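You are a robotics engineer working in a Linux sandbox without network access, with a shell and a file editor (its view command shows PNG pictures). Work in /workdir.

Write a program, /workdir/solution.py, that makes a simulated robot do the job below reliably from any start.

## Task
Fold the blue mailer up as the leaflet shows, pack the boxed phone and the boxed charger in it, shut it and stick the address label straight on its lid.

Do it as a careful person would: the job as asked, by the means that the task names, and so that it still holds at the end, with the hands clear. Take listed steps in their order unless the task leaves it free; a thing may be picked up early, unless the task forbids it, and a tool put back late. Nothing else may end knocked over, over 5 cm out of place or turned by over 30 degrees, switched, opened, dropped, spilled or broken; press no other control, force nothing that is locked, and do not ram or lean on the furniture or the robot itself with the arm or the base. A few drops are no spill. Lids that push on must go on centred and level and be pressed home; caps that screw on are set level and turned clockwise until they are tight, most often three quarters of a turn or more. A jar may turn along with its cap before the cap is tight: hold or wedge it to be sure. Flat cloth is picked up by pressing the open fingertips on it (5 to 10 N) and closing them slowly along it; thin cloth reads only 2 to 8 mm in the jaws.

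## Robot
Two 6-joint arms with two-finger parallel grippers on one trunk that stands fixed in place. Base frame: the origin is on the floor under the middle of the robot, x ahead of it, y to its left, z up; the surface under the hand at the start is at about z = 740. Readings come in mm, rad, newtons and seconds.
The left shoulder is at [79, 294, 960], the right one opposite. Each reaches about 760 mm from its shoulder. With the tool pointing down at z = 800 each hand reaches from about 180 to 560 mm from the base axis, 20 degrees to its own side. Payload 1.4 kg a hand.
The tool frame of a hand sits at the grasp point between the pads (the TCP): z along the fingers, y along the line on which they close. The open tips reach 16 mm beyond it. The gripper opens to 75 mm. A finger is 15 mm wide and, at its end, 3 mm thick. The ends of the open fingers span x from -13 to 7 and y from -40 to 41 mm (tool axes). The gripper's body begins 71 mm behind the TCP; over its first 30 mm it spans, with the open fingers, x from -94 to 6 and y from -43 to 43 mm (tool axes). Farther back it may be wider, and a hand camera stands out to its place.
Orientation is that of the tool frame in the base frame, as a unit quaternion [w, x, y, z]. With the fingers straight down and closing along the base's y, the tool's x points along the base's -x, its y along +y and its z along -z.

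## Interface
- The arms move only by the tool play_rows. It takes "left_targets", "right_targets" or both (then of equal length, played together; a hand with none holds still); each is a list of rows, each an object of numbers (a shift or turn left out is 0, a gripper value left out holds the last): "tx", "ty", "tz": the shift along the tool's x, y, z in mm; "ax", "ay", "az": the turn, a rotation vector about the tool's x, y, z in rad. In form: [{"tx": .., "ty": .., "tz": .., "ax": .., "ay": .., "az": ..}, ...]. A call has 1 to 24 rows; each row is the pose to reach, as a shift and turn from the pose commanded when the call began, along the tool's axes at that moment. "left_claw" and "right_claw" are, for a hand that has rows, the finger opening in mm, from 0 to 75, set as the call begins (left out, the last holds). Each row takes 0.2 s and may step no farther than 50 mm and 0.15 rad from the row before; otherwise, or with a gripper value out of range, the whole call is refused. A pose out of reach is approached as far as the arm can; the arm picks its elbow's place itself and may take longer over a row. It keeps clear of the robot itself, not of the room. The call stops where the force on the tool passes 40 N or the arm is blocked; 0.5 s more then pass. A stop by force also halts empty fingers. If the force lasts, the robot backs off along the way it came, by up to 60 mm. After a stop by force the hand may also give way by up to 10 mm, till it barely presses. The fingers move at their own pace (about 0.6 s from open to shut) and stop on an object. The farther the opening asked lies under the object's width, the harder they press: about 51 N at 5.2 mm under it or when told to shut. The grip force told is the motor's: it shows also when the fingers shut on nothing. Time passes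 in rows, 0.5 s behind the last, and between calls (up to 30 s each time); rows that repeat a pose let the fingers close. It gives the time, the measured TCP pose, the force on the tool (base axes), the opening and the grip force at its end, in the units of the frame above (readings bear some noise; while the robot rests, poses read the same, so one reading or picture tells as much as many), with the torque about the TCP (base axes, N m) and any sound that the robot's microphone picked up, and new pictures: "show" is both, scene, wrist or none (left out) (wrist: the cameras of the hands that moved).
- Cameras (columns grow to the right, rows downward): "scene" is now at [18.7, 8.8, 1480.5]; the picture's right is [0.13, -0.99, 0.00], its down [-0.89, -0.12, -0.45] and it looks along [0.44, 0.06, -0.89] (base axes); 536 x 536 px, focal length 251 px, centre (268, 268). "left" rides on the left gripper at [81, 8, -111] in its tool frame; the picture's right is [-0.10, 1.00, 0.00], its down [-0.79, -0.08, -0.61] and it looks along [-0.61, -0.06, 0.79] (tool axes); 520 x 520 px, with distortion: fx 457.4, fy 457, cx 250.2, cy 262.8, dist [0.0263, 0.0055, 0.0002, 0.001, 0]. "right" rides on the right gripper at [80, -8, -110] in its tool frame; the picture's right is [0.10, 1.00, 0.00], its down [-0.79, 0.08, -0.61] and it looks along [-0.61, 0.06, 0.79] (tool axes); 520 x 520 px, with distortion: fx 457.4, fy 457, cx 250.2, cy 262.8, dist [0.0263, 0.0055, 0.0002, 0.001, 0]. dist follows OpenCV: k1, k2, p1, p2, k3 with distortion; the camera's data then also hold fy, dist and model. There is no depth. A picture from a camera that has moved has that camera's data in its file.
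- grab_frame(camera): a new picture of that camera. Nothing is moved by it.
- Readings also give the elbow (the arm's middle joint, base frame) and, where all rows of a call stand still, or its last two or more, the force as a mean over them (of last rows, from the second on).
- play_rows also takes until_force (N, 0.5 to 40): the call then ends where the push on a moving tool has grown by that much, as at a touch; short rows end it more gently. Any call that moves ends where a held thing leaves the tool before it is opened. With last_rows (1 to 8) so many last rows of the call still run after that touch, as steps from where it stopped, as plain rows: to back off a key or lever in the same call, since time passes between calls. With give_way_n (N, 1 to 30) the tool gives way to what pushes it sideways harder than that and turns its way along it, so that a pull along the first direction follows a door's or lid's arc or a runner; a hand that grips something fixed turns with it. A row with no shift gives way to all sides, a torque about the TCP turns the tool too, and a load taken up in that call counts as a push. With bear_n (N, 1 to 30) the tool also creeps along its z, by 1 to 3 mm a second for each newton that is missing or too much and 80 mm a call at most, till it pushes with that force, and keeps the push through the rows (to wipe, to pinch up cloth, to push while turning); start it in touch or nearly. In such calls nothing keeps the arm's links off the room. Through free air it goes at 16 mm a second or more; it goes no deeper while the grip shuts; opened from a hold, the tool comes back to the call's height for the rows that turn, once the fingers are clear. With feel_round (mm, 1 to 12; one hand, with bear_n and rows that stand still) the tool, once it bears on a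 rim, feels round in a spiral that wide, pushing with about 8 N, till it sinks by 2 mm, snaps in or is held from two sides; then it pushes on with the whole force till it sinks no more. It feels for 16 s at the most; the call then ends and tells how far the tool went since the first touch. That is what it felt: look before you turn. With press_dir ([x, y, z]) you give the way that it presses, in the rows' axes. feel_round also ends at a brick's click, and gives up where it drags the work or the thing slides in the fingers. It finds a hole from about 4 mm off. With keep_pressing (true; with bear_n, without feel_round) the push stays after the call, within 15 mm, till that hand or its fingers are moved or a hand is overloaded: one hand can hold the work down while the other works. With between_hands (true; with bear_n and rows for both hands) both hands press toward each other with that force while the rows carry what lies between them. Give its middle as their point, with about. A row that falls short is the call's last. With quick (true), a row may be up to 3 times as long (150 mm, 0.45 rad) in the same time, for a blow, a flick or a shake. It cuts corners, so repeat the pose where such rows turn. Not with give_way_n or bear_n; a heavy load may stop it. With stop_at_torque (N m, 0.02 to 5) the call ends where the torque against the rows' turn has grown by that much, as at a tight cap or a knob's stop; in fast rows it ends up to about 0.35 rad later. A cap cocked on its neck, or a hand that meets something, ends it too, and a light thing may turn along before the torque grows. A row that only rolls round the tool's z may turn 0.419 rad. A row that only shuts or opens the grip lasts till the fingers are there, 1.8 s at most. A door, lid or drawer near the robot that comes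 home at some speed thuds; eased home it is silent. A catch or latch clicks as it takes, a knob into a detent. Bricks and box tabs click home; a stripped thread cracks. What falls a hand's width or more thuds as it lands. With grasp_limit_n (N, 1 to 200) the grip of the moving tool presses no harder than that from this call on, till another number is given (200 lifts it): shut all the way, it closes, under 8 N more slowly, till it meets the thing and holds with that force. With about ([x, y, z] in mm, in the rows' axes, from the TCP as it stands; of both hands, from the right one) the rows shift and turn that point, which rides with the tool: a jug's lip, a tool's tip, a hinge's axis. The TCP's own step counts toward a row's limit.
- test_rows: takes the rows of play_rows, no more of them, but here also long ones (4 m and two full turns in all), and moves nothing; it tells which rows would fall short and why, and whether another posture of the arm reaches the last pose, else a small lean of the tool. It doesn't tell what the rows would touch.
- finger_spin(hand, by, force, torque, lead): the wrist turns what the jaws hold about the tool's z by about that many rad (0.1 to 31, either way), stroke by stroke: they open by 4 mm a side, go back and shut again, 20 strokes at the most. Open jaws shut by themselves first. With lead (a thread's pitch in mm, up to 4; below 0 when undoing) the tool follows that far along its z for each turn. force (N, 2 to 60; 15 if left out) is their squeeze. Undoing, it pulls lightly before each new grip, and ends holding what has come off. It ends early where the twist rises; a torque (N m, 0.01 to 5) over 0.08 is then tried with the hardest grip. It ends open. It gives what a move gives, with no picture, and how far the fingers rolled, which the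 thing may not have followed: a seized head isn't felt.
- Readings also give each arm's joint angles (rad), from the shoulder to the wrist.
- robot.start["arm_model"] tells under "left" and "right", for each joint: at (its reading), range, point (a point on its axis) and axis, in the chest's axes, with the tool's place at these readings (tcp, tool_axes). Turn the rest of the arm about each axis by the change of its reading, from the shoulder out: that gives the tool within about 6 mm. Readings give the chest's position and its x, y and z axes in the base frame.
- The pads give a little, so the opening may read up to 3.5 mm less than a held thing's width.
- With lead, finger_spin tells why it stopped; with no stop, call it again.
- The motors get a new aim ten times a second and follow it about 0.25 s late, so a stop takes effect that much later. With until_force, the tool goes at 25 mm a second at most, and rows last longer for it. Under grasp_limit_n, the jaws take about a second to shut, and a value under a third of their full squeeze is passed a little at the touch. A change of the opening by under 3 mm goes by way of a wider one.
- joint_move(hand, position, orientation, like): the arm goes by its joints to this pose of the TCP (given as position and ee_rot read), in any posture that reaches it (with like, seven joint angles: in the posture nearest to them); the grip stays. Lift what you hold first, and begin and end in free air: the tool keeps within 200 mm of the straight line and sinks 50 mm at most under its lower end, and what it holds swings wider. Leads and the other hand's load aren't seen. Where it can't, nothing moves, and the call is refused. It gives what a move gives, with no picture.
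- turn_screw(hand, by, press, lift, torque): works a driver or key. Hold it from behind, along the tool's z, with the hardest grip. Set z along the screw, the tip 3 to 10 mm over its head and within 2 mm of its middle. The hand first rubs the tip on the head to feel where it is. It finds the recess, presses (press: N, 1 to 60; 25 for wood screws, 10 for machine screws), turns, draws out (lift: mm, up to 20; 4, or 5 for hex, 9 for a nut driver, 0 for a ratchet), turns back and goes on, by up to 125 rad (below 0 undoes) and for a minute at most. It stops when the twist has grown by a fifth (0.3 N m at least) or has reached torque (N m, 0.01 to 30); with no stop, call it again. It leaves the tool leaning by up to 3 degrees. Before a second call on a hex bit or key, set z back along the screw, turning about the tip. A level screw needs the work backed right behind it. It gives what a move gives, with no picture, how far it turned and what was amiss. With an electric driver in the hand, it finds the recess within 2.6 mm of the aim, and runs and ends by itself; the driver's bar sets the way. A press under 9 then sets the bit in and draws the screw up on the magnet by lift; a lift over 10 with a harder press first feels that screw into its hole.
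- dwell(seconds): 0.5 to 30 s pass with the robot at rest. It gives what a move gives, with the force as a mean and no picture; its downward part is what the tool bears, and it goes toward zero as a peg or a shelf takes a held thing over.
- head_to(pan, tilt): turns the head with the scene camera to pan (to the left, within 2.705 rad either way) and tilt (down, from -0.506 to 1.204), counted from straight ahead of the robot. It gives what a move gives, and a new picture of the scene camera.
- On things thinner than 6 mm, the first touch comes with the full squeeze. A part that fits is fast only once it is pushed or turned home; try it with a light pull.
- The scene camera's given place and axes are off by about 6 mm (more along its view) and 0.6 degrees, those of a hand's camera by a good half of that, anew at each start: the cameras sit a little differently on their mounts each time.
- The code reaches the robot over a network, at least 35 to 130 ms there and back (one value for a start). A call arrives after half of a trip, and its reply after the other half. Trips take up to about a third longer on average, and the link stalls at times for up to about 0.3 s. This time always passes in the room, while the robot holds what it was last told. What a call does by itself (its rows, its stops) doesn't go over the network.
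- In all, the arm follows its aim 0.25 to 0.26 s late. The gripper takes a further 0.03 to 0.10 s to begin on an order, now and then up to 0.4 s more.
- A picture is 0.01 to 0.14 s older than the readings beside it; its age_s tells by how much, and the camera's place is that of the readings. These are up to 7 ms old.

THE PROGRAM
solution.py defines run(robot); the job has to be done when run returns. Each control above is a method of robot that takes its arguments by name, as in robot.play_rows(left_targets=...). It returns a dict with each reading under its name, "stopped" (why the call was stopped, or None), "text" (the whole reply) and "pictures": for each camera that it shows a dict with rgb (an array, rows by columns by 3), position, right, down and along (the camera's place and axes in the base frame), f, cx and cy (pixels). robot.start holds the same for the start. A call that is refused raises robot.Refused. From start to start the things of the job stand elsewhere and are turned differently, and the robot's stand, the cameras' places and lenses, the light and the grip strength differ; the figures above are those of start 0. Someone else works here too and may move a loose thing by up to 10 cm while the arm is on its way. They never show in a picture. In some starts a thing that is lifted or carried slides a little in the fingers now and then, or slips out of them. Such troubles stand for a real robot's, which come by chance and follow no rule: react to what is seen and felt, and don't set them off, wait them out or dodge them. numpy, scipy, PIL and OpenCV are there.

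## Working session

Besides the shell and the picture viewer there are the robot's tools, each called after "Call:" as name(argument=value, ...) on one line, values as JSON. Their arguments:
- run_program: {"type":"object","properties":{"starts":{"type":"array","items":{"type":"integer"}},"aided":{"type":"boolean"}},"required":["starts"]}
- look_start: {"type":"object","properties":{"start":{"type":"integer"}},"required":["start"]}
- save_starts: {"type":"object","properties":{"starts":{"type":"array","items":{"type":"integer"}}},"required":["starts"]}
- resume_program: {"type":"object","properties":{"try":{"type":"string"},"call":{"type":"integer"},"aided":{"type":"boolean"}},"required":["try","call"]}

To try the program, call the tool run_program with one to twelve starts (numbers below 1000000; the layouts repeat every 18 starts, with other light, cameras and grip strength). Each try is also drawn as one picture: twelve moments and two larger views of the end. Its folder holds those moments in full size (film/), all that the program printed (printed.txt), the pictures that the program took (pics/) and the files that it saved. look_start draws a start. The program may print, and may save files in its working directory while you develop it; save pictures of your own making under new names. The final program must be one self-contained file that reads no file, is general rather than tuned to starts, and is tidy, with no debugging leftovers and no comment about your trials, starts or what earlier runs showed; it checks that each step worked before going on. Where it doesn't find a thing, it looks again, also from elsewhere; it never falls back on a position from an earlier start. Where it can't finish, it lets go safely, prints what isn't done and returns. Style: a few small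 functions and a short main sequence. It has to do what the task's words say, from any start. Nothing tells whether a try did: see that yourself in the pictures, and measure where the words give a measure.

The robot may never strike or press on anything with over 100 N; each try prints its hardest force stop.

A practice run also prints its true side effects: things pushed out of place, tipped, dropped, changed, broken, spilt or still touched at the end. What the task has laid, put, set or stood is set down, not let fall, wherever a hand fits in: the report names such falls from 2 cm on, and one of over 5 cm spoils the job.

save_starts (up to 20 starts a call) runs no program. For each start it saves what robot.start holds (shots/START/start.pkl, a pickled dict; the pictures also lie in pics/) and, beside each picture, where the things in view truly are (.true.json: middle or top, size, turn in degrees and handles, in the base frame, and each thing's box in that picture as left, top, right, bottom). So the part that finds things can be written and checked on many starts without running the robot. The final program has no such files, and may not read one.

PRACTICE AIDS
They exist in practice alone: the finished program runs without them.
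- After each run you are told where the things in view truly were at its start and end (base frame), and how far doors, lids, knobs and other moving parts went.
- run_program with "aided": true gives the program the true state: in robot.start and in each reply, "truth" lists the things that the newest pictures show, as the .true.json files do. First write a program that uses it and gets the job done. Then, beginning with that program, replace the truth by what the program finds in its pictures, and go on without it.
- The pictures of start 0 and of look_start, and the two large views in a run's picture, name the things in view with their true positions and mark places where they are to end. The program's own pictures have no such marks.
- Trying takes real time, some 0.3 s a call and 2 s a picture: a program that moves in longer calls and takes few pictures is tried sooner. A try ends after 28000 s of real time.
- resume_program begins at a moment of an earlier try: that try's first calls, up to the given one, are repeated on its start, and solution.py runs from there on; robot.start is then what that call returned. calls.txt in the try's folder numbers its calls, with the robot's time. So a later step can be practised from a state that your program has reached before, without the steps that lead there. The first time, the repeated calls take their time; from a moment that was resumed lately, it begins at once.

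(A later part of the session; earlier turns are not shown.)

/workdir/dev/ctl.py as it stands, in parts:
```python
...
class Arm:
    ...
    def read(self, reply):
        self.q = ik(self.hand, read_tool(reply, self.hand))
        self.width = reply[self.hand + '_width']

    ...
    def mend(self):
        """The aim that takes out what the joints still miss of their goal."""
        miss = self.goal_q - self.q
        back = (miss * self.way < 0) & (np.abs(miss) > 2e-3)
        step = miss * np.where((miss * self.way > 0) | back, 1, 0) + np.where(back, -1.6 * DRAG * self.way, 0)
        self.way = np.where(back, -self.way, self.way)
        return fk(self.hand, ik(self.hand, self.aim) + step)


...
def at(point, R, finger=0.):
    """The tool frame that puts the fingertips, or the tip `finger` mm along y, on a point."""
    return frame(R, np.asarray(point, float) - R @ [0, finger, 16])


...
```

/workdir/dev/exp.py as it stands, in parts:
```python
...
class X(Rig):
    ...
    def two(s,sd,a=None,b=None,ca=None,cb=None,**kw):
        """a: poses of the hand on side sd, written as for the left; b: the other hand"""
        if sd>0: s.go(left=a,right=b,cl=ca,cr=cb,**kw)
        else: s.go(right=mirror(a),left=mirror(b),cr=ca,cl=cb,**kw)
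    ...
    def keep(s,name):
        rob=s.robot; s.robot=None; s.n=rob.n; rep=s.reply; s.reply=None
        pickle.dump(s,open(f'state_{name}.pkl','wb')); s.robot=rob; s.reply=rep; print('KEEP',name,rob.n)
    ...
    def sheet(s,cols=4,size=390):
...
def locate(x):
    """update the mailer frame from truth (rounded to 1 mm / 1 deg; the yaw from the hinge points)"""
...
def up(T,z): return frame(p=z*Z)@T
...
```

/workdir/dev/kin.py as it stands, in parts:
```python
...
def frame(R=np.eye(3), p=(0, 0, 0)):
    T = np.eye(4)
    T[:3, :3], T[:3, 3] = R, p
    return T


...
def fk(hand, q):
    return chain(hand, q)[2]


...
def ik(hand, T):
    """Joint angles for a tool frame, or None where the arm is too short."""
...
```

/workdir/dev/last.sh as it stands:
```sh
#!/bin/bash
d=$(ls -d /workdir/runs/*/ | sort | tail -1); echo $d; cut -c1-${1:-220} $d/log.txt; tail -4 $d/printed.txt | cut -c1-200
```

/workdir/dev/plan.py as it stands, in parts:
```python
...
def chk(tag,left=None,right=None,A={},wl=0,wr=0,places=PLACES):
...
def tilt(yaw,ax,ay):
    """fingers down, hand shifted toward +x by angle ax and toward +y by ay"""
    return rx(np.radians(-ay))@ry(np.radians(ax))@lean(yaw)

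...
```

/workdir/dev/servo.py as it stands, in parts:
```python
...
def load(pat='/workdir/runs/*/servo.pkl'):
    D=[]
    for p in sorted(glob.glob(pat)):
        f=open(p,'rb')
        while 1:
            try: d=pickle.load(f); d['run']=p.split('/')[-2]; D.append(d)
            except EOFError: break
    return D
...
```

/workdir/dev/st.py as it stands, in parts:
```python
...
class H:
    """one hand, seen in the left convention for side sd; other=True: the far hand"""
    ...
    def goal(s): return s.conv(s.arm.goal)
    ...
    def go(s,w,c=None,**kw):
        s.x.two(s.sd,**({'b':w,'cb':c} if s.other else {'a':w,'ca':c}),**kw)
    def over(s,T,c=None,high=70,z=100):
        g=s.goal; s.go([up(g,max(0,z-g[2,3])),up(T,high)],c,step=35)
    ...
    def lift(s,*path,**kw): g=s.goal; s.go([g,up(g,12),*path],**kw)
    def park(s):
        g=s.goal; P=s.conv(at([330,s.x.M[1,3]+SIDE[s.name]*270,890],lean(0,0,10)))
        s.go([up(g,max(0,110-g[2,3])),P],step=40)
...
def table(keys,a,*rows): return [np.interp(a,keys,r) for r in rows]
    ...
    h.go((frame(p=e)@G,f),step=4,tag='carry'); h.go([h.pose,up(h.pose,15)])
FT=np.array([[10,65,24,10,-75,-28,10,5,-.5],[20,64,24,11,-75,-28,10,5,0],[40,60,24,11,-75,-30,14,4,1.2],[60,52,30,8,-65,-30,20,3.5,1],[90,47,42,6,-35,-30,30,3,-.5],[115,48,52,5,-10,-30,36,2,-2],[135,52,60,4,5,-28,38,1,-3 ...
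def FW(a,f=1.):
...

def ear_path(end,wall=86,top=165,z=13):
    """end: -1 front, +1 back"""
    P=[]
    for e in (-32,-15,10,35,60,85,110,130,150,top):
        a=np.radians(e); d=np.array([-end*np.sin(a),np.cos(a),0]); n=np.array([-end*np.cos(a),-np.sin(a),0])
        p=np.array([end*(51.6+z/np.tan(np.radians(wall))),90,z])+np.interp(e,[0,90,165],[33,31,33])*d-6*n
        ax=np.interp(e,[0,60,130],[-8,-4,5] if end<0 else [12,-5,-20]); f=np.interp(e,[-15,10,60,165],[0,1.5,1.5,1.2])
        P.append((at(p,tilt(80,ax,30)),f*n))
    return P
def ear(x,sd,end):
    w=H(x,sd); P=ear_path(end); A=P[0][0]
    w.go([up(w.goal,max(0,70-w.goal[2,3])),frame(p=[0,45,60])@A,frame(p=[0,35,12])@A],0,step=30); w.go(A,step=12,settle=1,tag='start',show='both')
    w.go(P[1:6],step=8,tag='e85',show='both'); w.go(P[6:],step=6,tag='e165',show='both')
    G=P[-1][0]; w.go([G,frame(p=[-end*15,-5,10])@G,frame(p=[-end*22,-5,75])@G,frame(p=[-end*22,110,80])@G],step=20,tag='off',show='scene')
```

View /workdir/start0/pics/000_scene.png

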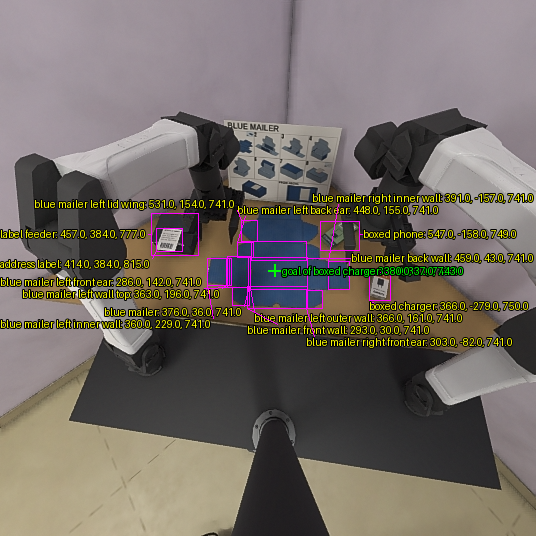

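View /workdir/v/s0.png

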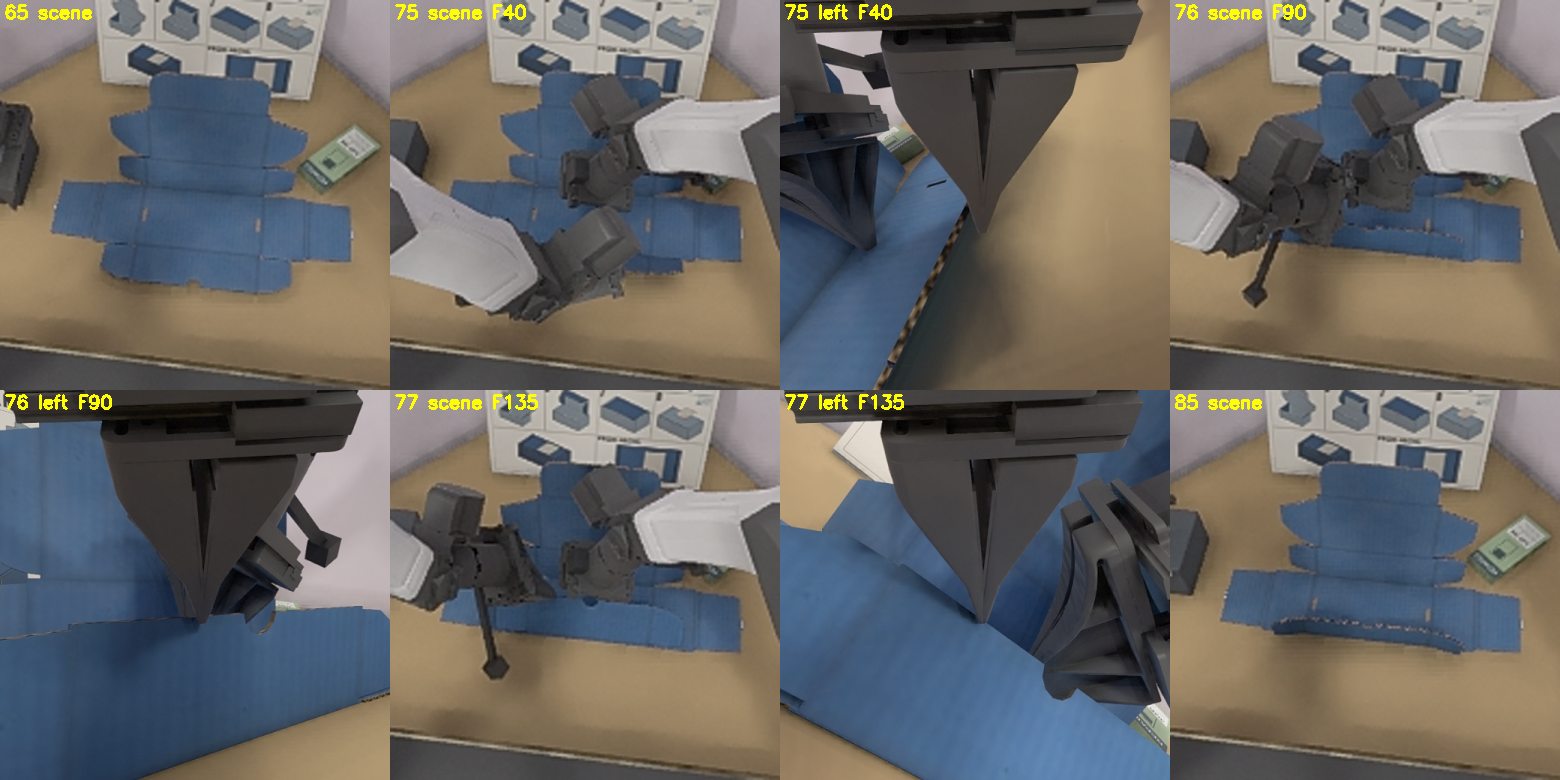

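```bash
cd /workdir/dev; cat > t.py <<'E'
from plan import *
Hd=at([22,-15,3],tilt(100,-6,-22))
PL=[(376,36),(360,-15),(400,10),(400,130),(400,240)]
for a,x,y,z,yaw,ax,ay,w in [(14,-115,45,4,-90,-25,10,75),(14,-107,45,4,-90,-25,10,75),(24,-103,45,8,-90,-25,10,75),(42,-92,48,18,-90,-25,15,75),(62,-74,52,30,-85,-25,22,75),(62,-74,52,30,-85,-25,22,35),(90,-55,55,40,-80,-22,30,35),(115,-33,60,42,-70,-20,33,35),(135,-15,65,37,-60,-18,35,35)]:
    R=tilt(yaw,ax,ay); sg=np.sign(R[:,1]@[-1,0,0])
    chk(f'F{a}',at([x,y,z],R,sg*w/2),Hd,{'back':88,'front':a},wl=w,places=PL)
E
python t.py; grep -n "" ../runs/043_start0/log.txt | cut -c1-230
```

```text
F14       lm 0.61 0.78 0.77 0.38 0.20 plate[47, 32, 69, 69, 69] rm 1.13 1.06 1.05 0.72 -1.00 | fing~body:1 body~body:25 | r.body~lid:0
F14       lm 0.63 0.80 0.79 0.41 0.23 plate[54, 40, 76, 76, 76] rm 1.13 1.06 1.05 0.72 -1.00 | fing~body:2 body~body:18 | l.fing~front:1 r.body~lid:0
F24       lm 0.65 0.81 0.80 0.42 0.25 plate[59, 45, 81, 81, 81] rm 1.13 1.06 1.05 0.72 -1.00 | fing~body:0 fing~mot:18 | l.fing~front:1 r.body~lid:0
F42       lm 0.59 0.74 0.75 0.41 0.30 rm 1.13 1.06 1.05 0.72 -1.00 | fing~body:1 fing~fing:7 | l.fing~front:2 r.body~lid:0
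F62       lm 0.55 0.66 0.70 0.44 0.41 rm 1.13 1.06 1.05 0.72 -1.00 | fing~body:9 fing~fing:12 | l.fing~front:0 r.body~lid:0
F62       lm 0.50 0.63 0.65 0.37 0.33 rm 1.13 1.06 1.05 0.72 -1.00 | fing~body:5 body~body:18 | l.fing~front:0 r.body~lid:0
F90       lm 0.51 0.59 0.65 0.46 0.51 rm 1.13 1.06 1.05 0.72 -1.00 | fing~body:16 fing~fing:18 | l.fing~front:5 r.body~lid:0
F115      lm 0.59 0.64 0.73 0.60 0.70 rm 1.13 1.06 1.05 0.72 -1.00 | fing~body:12 fing~fing:19 | r.body~lid:0
F135      lm 0.68 0.70 0.81 0.73 0.86 rm 1.13 1.06 1.05 0.72 -1.00 | fing~body:17 fing~fing:19 | l.fing~lid:4 l.fing~wing+:3 l.body~wing+:3 r.body~lid:0
1: 61 carry      l [28.2 19.1  2.7] e[ 0.9 -4.5 -0.3] f[ 2.9  2.2 -9.9] w60 r11 | M[413, 45, 741] 1 t0 F=10 B=81 rfe=1 lbe=-17 rbe=-17 l.fing~back:0 l.fing~lid:0 l.body~lid:0
2: 62 carry      l [30.9 21.6  2.9] e[ 4.5 -6.6 -0.1] f[ 2.6  2.4 -8.6] w60 r9 | M[416, 47, 741] 1 t0 F=10 B=80 rfe=1 lbe=-17 rbe=-17 l.fing~back:0 l.fing~lid:0 l.body~lid:0
3:    located 65 [415.7  47.3] 1.0 M[416, 47, 741] 1 t0 rfe=1
4:KEEP carried 65
5: 69 pin        r [ 20.4 -14.    3.6] e[-1.6 -2.   0.6] f[ -0.2   0.2 -16.1] w0 r15 | M[416, 47, 741] 1 t0 F=10 B=80 rfe=1 lbe=-17 rbe=-17 r.body~lid:3
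6: 73 F10        l [-112.9   24.     4.7] e[4.5 0.  1.8] f[ 4.7 -0.4 -1.1] w0 r7 | M[416, 47, 741] 1 t0 F=9 B=80 rfe=1 lbe=-17 rbe=-17 r.body~lid:3
7: 74 F20        l [-110.4   24.3   15.9] e[5.1 0.3 2.9] f[ 3.5 -0.   0.5] w0 r6 | M[416, 47, 741] 1 t0 F=21 B=80 rfe=1 lbe=-17 rbe=-17 r.body~lid:3
8: 75 F40        l [-97.8  23.2  38. ] e[ 7.7 -0.8  4.3] f[ 3.2 -0.   2.1] w0 r6 | M[416, 47, 742] 1 t1 F=42 B=80 rfe=1 lbe=-17 rbe=-17 r.body~lid:3
9: 76 F90        l [-42.4  37.7  68. ] e[15.2 -4.3 12.5] f[ 3.  -0.3 -1.7] w0 r7 | M[416, 48, 741] 0 t0 F=96 B=80 rfe=1 lbe=-17 rbe=-17 fing~body:4 r.body~lid:3
10: 77 F135       l [-6.3 53.7 51. ] e[10.6 -6.3  9.2] f[ 0.1  1.9 -3.1] w0 r7 | M[417, 48, 741] 0 t0 F=132 B=80 lbe=-17 rbe=-17 r.body~lid:3
11: 78 press      l [-3.2 56.4 47.8] e[ 3.1  2.7 -3.2] f[ 1.4  0.8 -5.3] w0 r2 | M[417, 48, 741] 0 t0 F=135 B=80 lfe=-2 rfe=-2 lbe=-17 rbe=-17 r.body~lid:3
12: 79 press      l [-1.1 56.6 43.1] e[ 2.1  0.2 -4.7] f[ 0.7  5.2 -6.1] w0 r14 | M[417, 48, 741] 0 t0 F=140 B=80 lfe=-9 rfe=-9 lbe=-17 rbe=-17 r.body~lid:3
13: 80 press      l [ 2.  57.3 37.6] e[ 3.1  0.8 -5.5] f[  1.4   5.  -10. ] w0 r15 | M[417, 48, 741] 0 t0 F=145 B=80 lfe=-22 rfe=-22 lbe=-17 rbe=-17 r.body~lid:3
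14: 81 back       l [-85.   43.   55.8] e[-2.4  1.   0.3] f[ 1.2 -0.9 -2.4] w0 r6 | M[417, 48, 741] 0 t0 F=84 B=80 lfe=-11 rfe=-11 lbe=-17 rbe=-17 r.body~lid:3
15:    located 85 [416.7  47.7] 0.0 M[417, 48, 741] 0 t0 lfe=-11 rfe=-11
16:KEEP front 85
```

```bash
cd /workdir/dev; python - <<'E'
s=open('st.py').read()
a=s.index('FT=np.array'); b=s.index('def ear_path')
s=s[:a]+'''FT=np.array([[10,-116,24,3,-75,-28,10,5,-.5],[20,-111,24,8,-75,-28,10,6,0],[40,-101,24,22,-75,-30,14,5,1.2],[60,-84,30,34,-65,-30,20,4,.5],[90,-58,42,44,-35,-30,30,3.5,-.5],[115,-36,52,45,-10,-30,36,2.5,-2],[135,-17,60,39,5,-28,38,1,-3]])
def FW(a,f=1.):
    x,y,z,yaw,ax,ay,fx,fz=table(FT[:,0],a,*FT[:,1:].T)
    return (at([x,y,z],tilt(yaw,ax,ay)),f*np.array([fx,0,fz]))
def front_sweep(x,sd):
    w,h=H(x,sd),H(x,sd,True)
    T=at([22,-14,3],tilt(100,-6,-24)); h.over(frame(p=[-40,0,0])@T,0); h.go([frame(p=[-25,0,25])@T,up(T,8)],step=12,settle=1); h.go([up(T,-1),(T,[0,0,-20])],step=4,tag='pin')
    A=frame(p=[-10,0,2])@FW(10)[0]; w.over(frame(p=[0,30,0])@A,0,high=50); w.go(A,step=15,settle=1)
    def both(A,**kw): x.two(sd,A,[(T,[-.7*a[1][0],0,-20]) for a in A],**kw)
    both([FW(10,.2),FW(10)],step=4,tag='F10'); both([FW(20)],step=3,tag='F20'); both([FW(40)],step=4,tag='F40')
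    both([FW(60),FW(90)],step=7,tag='F90')
    both([FW(115),FW(135)],step=7,tag='F135')
    for F in ([3,0,-7],[5,0,-14],[5.5,0,-17]):
        w.go((at(w.tip,w.goal[:3,:3]),F),step=7,tag='press')
    w.go([w.pose,FW(115,0),FW(90,0),frame(p=[-25,0,0])@FW(90)[0]],step=12,tag='back'); w.park()
    h.lift(frame(p=[-15,-20,80])@T); h.park(); locate(x)

'''+s[b:]
open('st.py','w').write(s)
E
cat > ../solution.py <<'E'
import sys; sys.path.insert(0,'/workdir/dev')
from st import *
def run(robot):
    x=X.load(robot,'043_start0/state_carried.pkl'); w=H(x,1); h=H(x,1,True); locate(x)
    try:
        front_sweep(x,1); x.keep('front')
        T=at([5,-30,3],tilt(100,-6,-22)); h.over(frame(p=[-15,0,0])@T,0,high=80); h.go(up(T,8),step=12,settle=1); h.go([up(T,-1),(T,[0,0,-20])],step=4,tag='pin'); x.keep('pin')
        ear(x,1,-1); ear(x,1,1); w.park(); x.keep('ears')
    finally: x.sheet()
E
```

```text
(no output)
```

Call:
resume_program(try="043_start0", call=65, aided=true)

```text
start 0: the program crashed; ended at 203 s after 28 calls; force stops 0; side effects: pc mailer is still touched; pc label feed is still touched; picture: runs/045_start0/film.png
truly, at the start (base frame, mm): blue mailer middle [376.0, 36.0, 741.0], turned -86.0 degrees; boxed phone middle [547.0, -158.0, 749.0], turned 46.0 degrees; blue mailer inside top [380.0, 37.0, 743.0], turned -86.0 degrees; boxed charger middle [366.0, -279.0, 750.0], turned 77.0 degrees; address label middle [414.0, 384.0, 815.0], turned -90.0 degrees; blue mailer left wall top middle [363.0, 196.0, 741.0], turned to -0.0 degrees (shut 90.0, open 0.0); blue mailer left outer wall middle [366.0, 161.0, 741.0], turned to -0.0 degrees (shut 90.0, open 0.0); blue mailer left inner wall middle [360.0, 229.0, 741.0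], turned to -0.0 degrees (shut 90.0, open 0.0); blue mailer left front ear middle [286.0, 142.0, 741.0], turned to -0.0 degrees (shut 90.0, open 0.0); blue mailer left back ear middle [448.0, 155.0, 741.0], turned to 0.0 degrees (shut 90.0, open 0.0); blue mailer front wall middle [293.0, 30.0, 741.0], turned to 0.0 degrees (shut 90.0, open 0.0); blue mailer right front ear middle [303.0, -82.0, 741.0], turned to -0.0 degrees (shut 90.0, open 0.0); blue mailer back wall middle [459.0, 43.0, 741.0], turned to -0.0 degrees (shut 90.0, open 0.0); blue mailer left lid wing middle [531.0, 154.0, 741.0], turned to 0.0 degrees (shut 90.0, open 0.0); label feeder middle [457.0, 384.0, 777.0], turned -90.0 degrees; blue mailer right inner wall middle [391.0, -157.0, 741.0], turned to -0.0 degrees (shut 90.0, open 0.0)
truly, at the end (base frame, mm): blue mailer middle [444.0, 55.0, 741.0], turned -105.0 degrees; boxed phone middle [547.0, -158.0, 749.0], turned 46.0 degrees; boxed charger middle [366.0, -279.0, 750.0], turned 77.0 degrees; address label middle [414.0, 384.0, 815.0], turned -90.0 degrees; blue mailer back wall middle [498.0, 40.0, 773.0], turned to 80.6 degrees (shut 90.0, open 0.0); blue mailer left front ear middle [396.0, 185.0, 748.0], turned to 0.0 degrees (shut 90.0, open 0.0); blue mailer right outer wall middle [410.0, -66.0, 742.0], turned to 0.0 degrees (shut 90.0, open 0.0); blue mailer left wall top middle [486.0, 209.0, 742.0], turned to 0.0 degrees (shut 90.0, open 0.0); blue mailer left inner wall middle [495.0, 242.0, 742.0], turned to 0.0 degrees (shut 90.0, open 0.0); blue mailer front wall middle [365.0, 76.0, 748.0], turned to 12.9 degrees (shut 90.0, open 0.0); blue mailer right back ear middle [475.0, -70.0, 770.0], turned to -17.3 degrees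 (shut 90.0, open 0.0); blue mailer left outer wall middle [477.0, 175.0, 742.0], turned to 0.0 degrees (shut 90.0, open 0.0); blue mailer right front ear middle [336.0, -32.0, 749.0], turned to 1.1 degrees (shut 90.0, open 0.0); blue mailer right wall top middle [401.0, -99.0, 742.0], turned to 0.0 degrees (shut 90.0, open 0.0); blue mailer lid middle [511.0, 36.0, 853.0], turned to 0.1 degrees (shut 90.0, open 0.0); blue mailer left back ear middle [534.0, 146.0, 770.0], turned to -17.3 degrees (shut 90.0, open 0.0)
truly, parts that move: blue mailer left wall top turns from 90 (shut) to 0 (open) degrees: -0 at the start, -0 to -0 on the way, 0 at the end; blue mailer left outer wall turns from 90 (shut) to 0 (open) degrees: -0 at the start, -0 to 0.2 on the way, 0 at the end; blue mailer left inner wall turns from 90 (shut) to 0 (open) degrees: -0 at the start, -0 to -0 on the way, 0 at the end; blue mailer left front ear turns from 90 (shut) to 0 (open) degrees: -0 at the start, -0 to -0 on the way, 0 at the end; blue mailer left back ear turns from 90 (shut) to 0 (open) degrees: 0 at the start, -17.4 to 0 on the way, -17.3 at the end; blue mailer front wall turns from 90 (shut) to 0 (open) degrees: 0 at the start, 0 to 27.7 on the way, 12.9 at the end; blue mailer right front ear turns from 90 (shut) to 0 (open) degrees: -0 at the start, -0 to 1.3 on the way, 1.1 at the end; blue mailer back wall turns from 90 (shut) to 0 (open) degrees: -0 at the start, -0 to 85.1 on the way, 80.6 at the end
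Traceback (most recent call last):
  File "solution.py", line 8, in run
    ear(x,1,-1); ear(x,1,1); w.park(); x.keep('ears')
    ~~~^^^^^^^^
  File "/workdir/dev/st.py", line 114, in ear
    w.go([up(w.goal,max(0,70-w.goal[2,3])),frame(p=[0,45,60])@A,frame(p=[0,35,12])@A],0,step=30); w.go(A,step=12,settle=1,tag='start',show='both')
                                                                                                  ~~~~^^^^^^^^^^^^^^^^^^^^^^^^^^^^^^^^^^^^^^^^^^^^
  File "/workdir/dev/st.py", line 16, in go
    s.x.two(s.sd,**({'b':w,'cb':c} if s.other else {'a':w,'ca':c}),**kw)
    ~~~~~~~^^^^^^^^^^^^^^^^^^^^^^^^^^^^^^^^^^^^^^^^^^^^^^^^^^^^^^^^^^^^^
  File "/workdir/dev/exp.py", line 65, in two
    if sd>0: s.go(left=a,right=b,cl=ca,cr=cb,**kw)
             ~~~~^^^^^^^^^^^^^^^^^^^^^^^^^^^^^^^^^
  File "/workdir/dev/exp.py", line 61, in go
    s.move(P,claw={h:c for h,c in (('left',cl),('right',cr)) if c is not None},**kw)
    ~~~~~~^^^^^^^^^^^^^^^^^^^^^^^^^^^^^^^^^^^^^^^^^^^^^^^^^^^^^^^^^^^^^^^^^^^^^^^^^^
  File "/workdir/dev/ctl.py", line 144, in move
    self.play({hand: [self.arms[hand].mend()] for hand in paths}, show=show if k == settle - 1 else 'none')
    ~~~~~~~~~^^^^^^^^^^^^^^^^^^^^^^^^^^^^^^^^^^^^^^^^^^^^^^^^^^^^^^^^^^^^^^^^^^^^^^^^^^^^^^^^^^^^^^^^^^^^^^
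  File "/workdir/dev/exp.py", line 28, in play
    Rig.play(s,aims,**o)
    ~~~~~~~~^^^^^^^^^^^^
  File "/workdir/dev/ctl.py", line 110, in play
    self.reply = self.robot.play_rows(**rows, **options)
                 ~~~~~~~~~~~~~~~~~~~~^^^^^^^^^^^^^^^^^^^
  File "/workdir/dev/exp.py", line 12, in f
    r=getattr(s.r,name)(**kw); s.n+=1
Refused: row 1 steps farther than a row can; nothing moved
```

```bash
/workdir/dev/last.sh 250
```

```text
/workdir/runs/045_start0/
    located 66 [416.  48.] 1.0 M[416, 48, 741] 1 t0 rfe=1
 70 pin        r [ 21.3 -16.    3.4] e[-0.7 -2.   0.4] f[ -0.5   0.1 -15.5] w0 r14 | M[416, 48, 741] 1 t0 F=10 B=81 rfe=1 lbe=-17 rbe=-17 r.body~lid:2
 74 F10        l [-113.    22.6    5.4] e[ 3.  -1.4  2.4] f[ 6.1 -0.5 -3.8] w0 r10 r [ 20.2 -15.6   3.4] e[-1.8 -1.6  0.4] f[ -2.9   0.1 -12.8] w0 r12 | M[416, 48, 741] 1 t0 F=10 B=81 rfe=1 lbe=-17 rbe=-17 r.body~lid:3
 75 F20        l [-110.2   23.9    9.5] e[ 0.8 -0.1  1.5] f[ 6.2  0.  -1.9] w0 r7 r [ 20.7 -15.8   3.5] e[-1.3 -1.8  0.5] f[ -3.4   0.  -12.1] w0 r12 | M[417, 48, 741] 0 t0 F=14 B=81 rfe=1 lbe=-17 rbe=-17 r.body~lid:3
 76 F40        l [-103.3   24.3   23.8] e[-2.3  0.3  1.8] f[ 6.6 -0.2 -0.9] w0 r8 r [ 21.  -15.9   3.5] e[-1.  -1.9  0.5] f[ -3.    0.1 -12.6] w0 r12 | M[419, 48, 741] -1 t0 F=28 B=81 rfe=1 lbe=-17 rbe=-17 r.body~lid:3
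   ! 77 ['stopped in row 13 (right hand): the arm was blocked (hand on something outside); the commanded pose is now the measured one']
 77 F90        l [-78.9  50.7  31. ] e[0. 0. 0.] f[-0.4  0.6  0.9] w0 r0 r [ 36.4 -10.3   8.5] e[0. 0. 0.] f[ 0.4  0.2 -0.9] w0 r1 | M[446, 56, 741] -15 t0 F=16 B=81 rfe=1 lbe=-17 rbe=-17 r.body~lid:0
 78 F135       l [-11.1  67.2  33.4] e[ 5.9  7.2 -5.6] f[-1.2  0.3 -0.1] w0 r6 r [ 27.8 -15.8   2.6] e[ 5.8 -1.8 -0.4] f[ -1.8   0.1 -14.4] w0 r17 | M[445, 55, 741] -15 t0 F=16 B=81 rfe=1 rbe=-17 r.body~lid:0
 79 press      l [-5.7 82.7 20.3] e[  5.4  15.5 -13.1] f[ 0.3 -0.7 -2.4] w0 r4 | M[445, 55, 741] -15 t0 F=16 B=81 rfe=1 lbe=-17 rbe=-17 r.body~lid:0
 80 press      l [  8.7 104.2   6.3] e[ 14.5  21.5 -14. ] f[-0.8  0.9 -4.2] w0 r8 | M[445, 55, 741] -15 t0 F=13 B=81 rfe=1 lbe=-17 rbe=-17 r.body~lid:0
 81 press      l [ 10.6 105.6   4.3] e[ 1.8  1.4 -2. ] f[  4.5   1.1 -14.6] w0 r23 | M[445, 55, 741] -15 t0 F=13 B=81 rfe=1 lbe=-17 rbe=-17 r.body~lid:0
 82 back       l [-76.4  38.6  48.1] e[ 6.6 -3.4  4.1] f[-2.8  2.2  3. ] w0 r5 | M[445, 55, 741] -15 t0 F=13 B=81 rfe=1 lbe=-17 rbe=-17 r.body~lid:0
    located 86 [443.3  54. ] -15.0 M[443, 54, 741] -15 t0 rfe=1 rbe=-17
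KEEP front 86
 90 pin        r [  0.2 -35.5   2.9] e[-4.8 -5.5 -0.1] f[  0.2   0.7 -17.6] w0 r16 | M[444, 55, 741] -15 t0 F=13 B=81 rfe=1 lbe=-17 rbe=-17 
KEEP pin 90
           ~~~~~~~~~~~~^^
Refused: row 1 steps farther than a row can; nothing moved
```

```bash
cd /workdir/dev; python - <<'E'
s=open('st.py').read()
a=s.index('FT=np.array'); b=s.index('def FW')
s=s[:a]+'''FT=np.array([[10,-115,20,3,-75,-28,10,5,-.5],[20,-112,20,13,-75,-28,10,5.3,1],[40,-101.5,22,32,-75,-30,14,4.6,.3],[60,-85,28,45,-65,-30,20,3.5,-.3],[75,-71,35,48,-50,-30,25,3,-.7],[90,-56,42,47,-35,-30,30,2.5,-1],[115,-35,52,45,-10,-30,36,2,-2],[135,-18,60,38,5,-28,38,1,-3]])
'''+s[b:]
s=s.replace("both([FW(60),FW(90)],step=7,tag='F90')","both([FW(60)],step=5,tag='F60'); both([FW(75),FW(90)],step=7,tag='F90')")
open('st.py','w').write(s)
s=open('ctl.py').read()
s=s.replace("return fk(self.hand, ik(self.hand, self.aim) + step)","return fk(self.hand, ik(self.hand, self.aim) + np.clip(step, -.04, .04))")
open('ctl.py','w').write(s)
E
cat > t.py <<'E'
from plan import *
import sys
sys.modules['exp']=type(sys)('exp')
src=open('st.py').read(); exec(src[src.index('def ear_path'):src.index('def ear(')])
Hd=at([5,-30,3],tilt(100,-6,-22))
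PL=[(416,47),(376,36),(360,-15),(400,130),(400,240)]
for end in (-1,1):
  for (T,f),e in zip(ear_path(end),(-12,-12,10,35,60,85,110,130,150,165)):
    chk(f'{end} {e}',T,Hd,{'back':82,'front':84,('front ear',1):e if end<0 else 90,('back ear',1):e if end>0 else -17},places=PL)
E
python t.py | cut -c1-220
```

```text
-1 -12    lm 0.54 0.42 0.22 0.63 0.93 rm 1.08 1.13 1.00 0.90 -1.00 |  | l.fing~front ear+:3
-1 -12    lm 0.56 0.46 0.25 0.67 0.94 rm 1.08 1.13 1.00 0.90 -1.00 |  | l.fing~front ear+:0
-1 10     lm 0.58 0.53 0.29 0.75 0.90 rm 1.08 1.13 1.00 0.90 -1.00 |  | l.fing~front ear+:0
-1 35     lm 0.59 0.54 0.32 0.84 0.86 rm 1.08 1.13 1.00 0.90 -1.00 |  | l.fing~front ear+:2
-1 60     lm 0.58 0.52 0.31 0.88 0.83 rm 1.08 1.13 1.00 0.90 -1.00 | cam~body:75 | l.fing~front ear+:4
-1 85     lm 0.57 0.51 0.31 0.86 0.77 rm 1.08 1.13 1.00 0.90 -1.00 | cam~body:63 cam~fing:75 | l.fing~front ear+:6
-1 110    lm 0.56 0.50 0.30 0.83 0.73 rm 1.08 1.13 1.00 0.90 -1.00 | cam~body:50 cam~fing:66 | 
-1 130    lm 0.55 0.49 0.30 0.82 0.70 rm 1.08 1.13 1.00 0.90 -1.00 | cam~body:41 cam~w5:58 | l.fing~front ear+:5
-1 150    lm 0.52 0.45 0.26 0.79 0.73 rm 1.08 1.13 1.00 0.90 -1.00 | cam~body:36 cam~mot:52 | l.fing~front ear+:4
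-1 165    lm 0.49 0.43 0.23 0.78 0.76 rm 1.08 1.13 1.00 0.90 -1.00 | cam~body:35 cam~mot:49 | l.fing~front ear+:2
1 -12     lm 0.41 0.59 0.58 0.34 0.02 rm 1.08 1.13 1.00 0.90 -1.00 |  | l.fing~back ear+:4
1 -12     lm 0.44 0.62 0.59 0.36 0.06 rm 1.08 1.13 1.00 0.90 -1.00 |  | l.fing~back ear+:0
1 10      lm 0.60 0.72 0.57 0.50 0.23 rm 1.08 1.13 1.00 0.90 -1.00 |  | l.fing~back ear+:0
1 35      lm 0.67 0.63 0.47 0.77 0.50 rm 1.08 1.13 1.00 0.90 -1.00 | cam~body:75 | l.fing~back ear+:0
1 60      lm 0.57 0.53 0.35 0.83 0.75 rm 1.08 1.13 1.00 0.90 -1.00 | cam~body:66 cam~fing:76 | l.fing~back ear+:2
1 85      lm 0.48 0.43 0.25 0.75 0.95 rm 1.08 1.13 1.00 0.90 -1.00 | cam~body:55 cam~fing:66 | 
1 110     lm 0.38 0.32 0.14 0.65 0.95 rm 1.08 1.13 1.00 0.90 -1.00 | cam~body:42 cam~fing:55 | 
1 130     lm 0.30 0.24 0.07 0.57 0.93 rm 1.08 1.13 1.00 0.90 -1.00 | cam~body:30 cam~fing:45 | l.fing~front ear+:3
1 150     lm 0.28 0.22 0.06 0.53 0.90 rm 1.08 1.13 1.00 0.90 -1.00 | cam~body:21 cam~fing:39 | l.fing~front ear+:5
1 165     lm 0.27 0.21 0.05 0.51 0.88 rm 1.08 1.13 1.00 0.90 -1.00 | cam~body:15 cam~mot:35 | l.body~wing+:0
```

Call:
resume_program(try="043_start0", call=65, aided=true)

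```text
start 0: the program crashed; ended at 211 s after 31 calls; force stops 0; side effects: pc mailer is still touched; picture: runs/046_start0/film.png
truly, at the start (base frame, mm): blue mailer middle [376.0, 36.0, 741.0], turned -86.0 degrees; boxed phone middle [547.0, -158.0, 749.0], turned 46.0 degrees; blue mailer inside top [380.0, 37.0, 743.0], turned -86.0 degrees; boxed charger middle [366.0, -279.0, 750.0], turned 77.0 degrees; address label middle [414.0, 384.0, 815.0], turned -90.0 degrees; blue mailer left wall top middle [363.0, 196.0, 741.0], turned to -0.0 degrees (shut 90.0, open 0.0); blue mailer left outer wall middle [366.0, 161.0, 741.0], turned to -0.0 degrees (shut 90.0, open 0.0); blue mailer left inner wall middle [360.0, 229.0, 741.0], turned to -0.0 degrees (shut 90.0, open 0.0); blue mailer left front ear middle [286.0, 142.0, 741.0], turned to -0.0 degrees (shut 90.0, open 0.0); blue mailer left back ear middle [448.0, 155.0, 741.0], turned to 0.0 degrees (shut 90.0, open 0.0); blue mailer front wall middle [293.0, 30.0, 741.0], turned to 0.0 degrees (shut 90.0, open 0.0); blue mailer right front ear middle [303.0, -82.0, 741.0], turned to -0.0 degrees (shut 90.0, open 0.0); blue mailer back wall middle [459.0, 43.0, 741.0], turned to -0.0 degrees (shut 90.0, open 0.0); blue mailer left lid wing middle [531.0, 154.0, 741.0], turned to 0.0 degrees (shut 90.0, open 0.0); label feeder middle [457.0, 384.0, 777.0], turned -90.0 degrees; blue mailer right inner wall middle [391.0, -157.0, 741.0], turned to -0.0 degrees (shut 90.0, open 0.0)
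truly, at the end (base frame, mm): blue mailer middle [454.0, 54.0, 741.0], turned -114.0 degrees; boxed phone middle [547.0, -158.0, 749.0], turned 46.0 degrees; blue mailer inside top [457.0, 52.0, 743.0], turned -114.0 degrees; boxed charger middle [366.0, -279.0, 750.0], turned 77.0 degrees; blue mailer left front ear middle [427.0, 188.0, 753.0], turned to 0.0 degrees (shut 90.0, open 0.0); blue mailer back wall middle [507.0, 30.0, 773.0], turned to 78.5 degrees (shut 90.0, open 0.0); blue mailer front wall middle [380.0, 86.0, 754.0], turned to 23.3 degrees (shut 90.0, open 0.0); blue mailer left outer wall middle [504.0, 168.0, 742.0], turned to 0.1 degrees (shut 90.0, open 0.0); blue mailer right outer wall middle [404.0, -61.0, 742.0], turned to 0.2 degrees (shut 90.0, open 0.0); blue mailer right back ear middle [468.0, -74.0, 770.0], turned to -17.3 degrees (shut 90.0, open 0.0); blue mailer left wall top middle [518.0, 200.0, 742.0], turned to 0.0 degrees (shut 90.0, open 0.0); blue mailer right front ear middle [336.0, -18.0, 754.0], turned to 1.1 degrees (shut 90.0, open 0.0); blue mailer left back ear middle [557.0, 130.0, 770.0], turned to -17.3 degrees (shut 90.0, open 0.0); blue mailer lid middle [521.0, 24.0, 852.0], turned to 0.2 degrees (shut 90.0, open 0.0); blue mailer right wall top middle [390.0, -93.0, 742.0], turned to -0.0 degrees (shut 90.0, open 0.0); blue mailer left inner wall middle [532.0, 231.0, 742.0], turned to 0.0 degrees (shut 90.0, open 0.0)
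truly, parts that move: blue mailer left wall top turns from 90 (shut) to 0 (open) degrees: -0 at the start, -0 to -0 on the way, 0 at the end; blue mailer left outer wall turns from 90 (shut) to 0 (open) degrees: -0 at the start, -0 to 0.3 on the way, 0.1 at the end; blue mailer left inner wall turns from 90 (shut) to 0 (open) degrees: -0 at the start, -0 to -0 on the way, 0 at the end; blue mailer left front ear turns from 90 (shut) to 0 (open) degrees: -0 at the start, -0 to -0 on the way, 0 at the end; blue mailer left back ear turns from 90 (shut) to 0 (open) degrees: 0 at the start, -17.4 to 0 on the way, -17.3 at the end; blue mailer front wall turns from 90 (shut) to 0 (open) degrees: 0 at the start, 0 to 48.2 on the way, 23.3 at the end; blue mailer right front ear turns from 90 (shut) to 0 (open) degrees: -0 at the start, -0 to 1.2 on the way, 1.1 at the end; blue mailer back wall turns from 90 (shut) to 0 (open) degrees: -0 at the start, -0 to 81.3 on the way, 78.5 at the end
Traceback (most recent call last):
  File "solution.py", line 8, in run
    ear(x,1,-1); ear(x,1,1); w.park(); x.keep('ears')
    ~~~^^^^^^^^
  File "/workdir/dev/st.py", line 116, in ear
    G=P[-1][0]; w.go([G,frame(p=[-end*15,-5,10])@G,frame(p=[-end*22,-5,75])@G,frame(p=[-end*22,110,80])@G],step=20,tag='off',show='scene')
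                ~~~~^^^^^^^^^^^^^^^^^^^^^^^^^^^^^^^^^^^^^^^^^^^^^^^^^^^^^^^^^^^^^^^^^^^^^^^^^^^^^^^^^^^^^^^^^^^^^^^^^^^^^^^^^^^^^^^^^^^^^^
  File "/workdir/dev/st.py", line 16, in go
    s.x.two(s.sd,**({'b':w,'cb':c} if s.other else {'a':w,'ca':c}),**kw)
    ~~~~~~~^^^^^^^^^^^^^^^^^^^^^^^^^^^^^^^^^^^^^^^^^^^^^^^^^^^^^^^^^^^^^
  File "/workdir/dev/exp.py", line 65, in two
    if sd>0: s.go(left=a,right=b,cl=ca,cr=cb,**kw)
             ~~~~^^^^^^^^^^^^^^^^^^^^^^^^^^^^^^^^^
  File "/workdir/dev/exp.py", line 61, in go
    s.move(P,claw={h:c for h,c in (('left',cl),('right',cr)) if c is not None},**kw)
    ~~~~~~^^^^^^^^^^^^^^^^^^^^^^^^^^^^^^^^^^^^^^^^^^^^^^^^^^^^^^^^^^^^^^^^^^^^^^^^^^
  File "/workdir/dev/ctl.py", line 131, in move
    new = {hand: self.arms[hand].command(blend(A, B, t), f + (g - f) * t) for hand, ((A, f), (B, g)) in legs.items()}
                 ~~~~~~~~~~~~~~~~~~~~~~~^^^^^^^^^^^^^^^^^^^^^^^^^^^^^^^^^
  File "/workdir/dev/ctl.py", line 72, in command
    q = self.motors(T)
  File "/workdir/dev/ctl.py", line 60, in motors
    q = q + ik(self.hand, T) - ik(self.hand, true_tool(self.hand, q, self.way, self.err))
        ~~~~~~~~~~~~~~~~~~~~~^~~~~~~~~~~~~~~~~~~~~~~~~~~~~~~~~~~~~~~~~~~~~~~~~~~~~~~~~~~~
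TypeError: unsupported operand type(s) for -: 'float' and 'NoneType'
```

```bash
/workdir/dev/last.sh 250
```

```text
/workdir/runs/046_start0/
    located 66 [416.  48.] 1.0 M[416, 48, 741] 1 t0 rfe=1
 70 pin        r [ 20.8 -16.1   3.4] e[-1.2 -2.1  0.4] f[ -0.1   0.2 -16.1] w0 r14 | M[416, 48, 741] 1 t0 F=10 B=81 rfe=1 lbe=-17 rbe=-17 r.body~lid:2
 74 F10        l [-113.1   19.8    4.7] e[ 1.9 -0.2  1.7] f[ 6.3 -0.6 -4. ] w0 r9 r [ 19.8 -15.8   3.2] e[-2.2 -1.8  0.2] f[ -2.6   0.3 -13.3] w0 r13 | M[416, 48, 741] 1 t0 F=9 B=81 rfe=1 lbe=-17 rbe=-17 r.body~lid:3
 75 F20        l [-109.8   20.    15.7] e[2.2 0.  2.7] f[ 5.  -0.1  0.7] w0 r8 r [ 19.8 -15.7   3.3] e[-2.2 -1.7  0.3] f[ -2.6   0.4 -13.5] w0 r12 | M[416, 48, 741] 1 t0 F=20 B=81 rfe=1 lbe=-17 rbe=-17 r.body~lid:3
 76 F40        l [-101.5   19.5   32.4] e[ 0.  -2.5  0.4] f[ 5.2  0.1 -1.3] w0 r7 r [ 19.9 -15.8   3.4] e[-2.1 -1.8  0.4] f[ -2.5   0.3 -13.4] w0 r13 | M[416, 48, 742] 1 t0 F=37 B=81 rfe=1 lbe=-17 rbe=-17 r.body~lid:3
 77 F60        l [-88.6  25.   43.8] e[-3.6 -3.  -1.2] f[3.5 1.1 1.2] w0 r5 r [ 22.6 -14.8   4. ] e[ 0.6 -0.8  1. ] f[ -2.4   0.  -13.4] w0 r12 | M[420, 50, 743] -2 t1 F=48 B=81 rfe=1 lbe=-17 rbe=-17 r.body~lid:2
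 78 F90        l [-78.6  39.8  38.5] e[-22.6  -2.2  -8.5] f[ 5.6  0.8 -1.8] w0 r8 r [ 27.4 -13.9   3.5] e[5.4 0.1 0.5] f[ -3.1  -0.4 -12.1] w0 r11 | M[434, 54, 741] -10 t0 F=42 B=81 rfe=1 lbe=-17 rbe=-17 r.body~lid:0
 79 F135       l [-60.   63.   16.6] e[-42.    3.  -21.4] f[ 4.8  1.1 -0.3] w0 r9 r [ 31.3 -17.8   3.2] e[ 9.3 -3.8  0.2] f[ -2.5  -0.1 -13.1] w0 r12 | M[454, 54, 741] -24 t0 F=18 B=79 rfe=1 lbe=-17 rbe=-17 rw=-1 r.body~lid:0
 80 press      l [-56.9  72.7   5.8] e[  3.1   9.7 -10.9] f[-0.8  2.  -0.8] w0 r5 | M[455, 54, 741] -24 t0 F=18 B=79 rfe=1 lbe=-17 rbe=-17 rw=-1 l.fing~front:3 r.body~lid:0
 81 press      l [-58.   74.7   3.3] e[-1.1  2.  -2.5] f[  4.2   0.5 -12.8] w0 r19 | M[455, 54, 741] -24 t0 F=18 B=79 rfe=1 lbe=-17 rbe=-17 rw=-1 l.fing~front:0 l.fing~front ear+:3 r.body~lid:0
 82 press      l [-56.9  74.6   2.9] e[ 1.1 -0.1 -0.4] f[  4.9   0.9 -15.8] w0 r21 | M[455, 54, 741] -24 t0 F=18 B=79 rfe=1 lbe=-17 rbe=-17 rw=-1 l.fing~front:0 l.fing~front ear+:3 r.body~lid:0
 83 back       l [-83.3  40.7  46. ] e[-2.3 -1.3 -1. ] f[-1.7  1.9  3.8] w0 r5 | M[455, 54, 741] -24 t0 F=23 B=79 rfe=1 lbe=-17 rbe=-17 rw=-1 r.body~lid:0
    located 87 [454.   54.1] -24.0 M[454, 54, 741] -24 t0 F=23 rfe=1 rbe=-17 rw=-1
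KEEP front 87
 91 pin        r [  3.9 -32.3   2.9] e[-1.1 -2.3 -0.1] f[ -0.5  -0.9 -14.6] w0 r15 | M[454, 54, 741] -24 t0 F=23 B=78 rfe=1 lbe=-17 rbe=-17 rw=-1 
KEEP pin 91
 94 start      l [-66.8 158.   48. ] e[ 8.3 43.2 35. ] f[ 11.5 -19.4 -18.1] w0 r33 | M[454, 54, 741] -24 t0 F=23 B=78 rfe=1 rbe=-17 rw=-1 
 95 e85        l [-31.6  87.9   8.9] e[ -9.5 -10.7  -4.1] f[1.8 1.7 4.3] w0 r3 | M[454, 54, 741] -24 t0 F=23 B=78 rfe=1 lbe=-17 rbe=-17 rw=-1 
 96 e165       l [-46.9  56.7  12.7] e[-8.7 -2.9 -0.3] f[-0.1 -0.4 -1.3] w0 r9 | M[454, 54, 741] -24 t0 F=23 B=78 rfe=1 lbe=-17 rbe=-17 rw=-1 
MARGIN off left -1.0
  File "/workdir/dev/ctl.py", line 60, in motors
    q = q + ik(self.hand, T) - ik(self.hand, true_tool(self.hand, q, self.way, self.err))
        ~~~~~~~~~~~~~~~~~~~~~^~~~~~~~~~~~~~~~~~~~~~~~~~~~~~~~~~~~~~~~~~~~~~~~~~~~~~~~~~~~
TypeError: unsupported operand type(s) for -: 'float' and 'NoneType'
```

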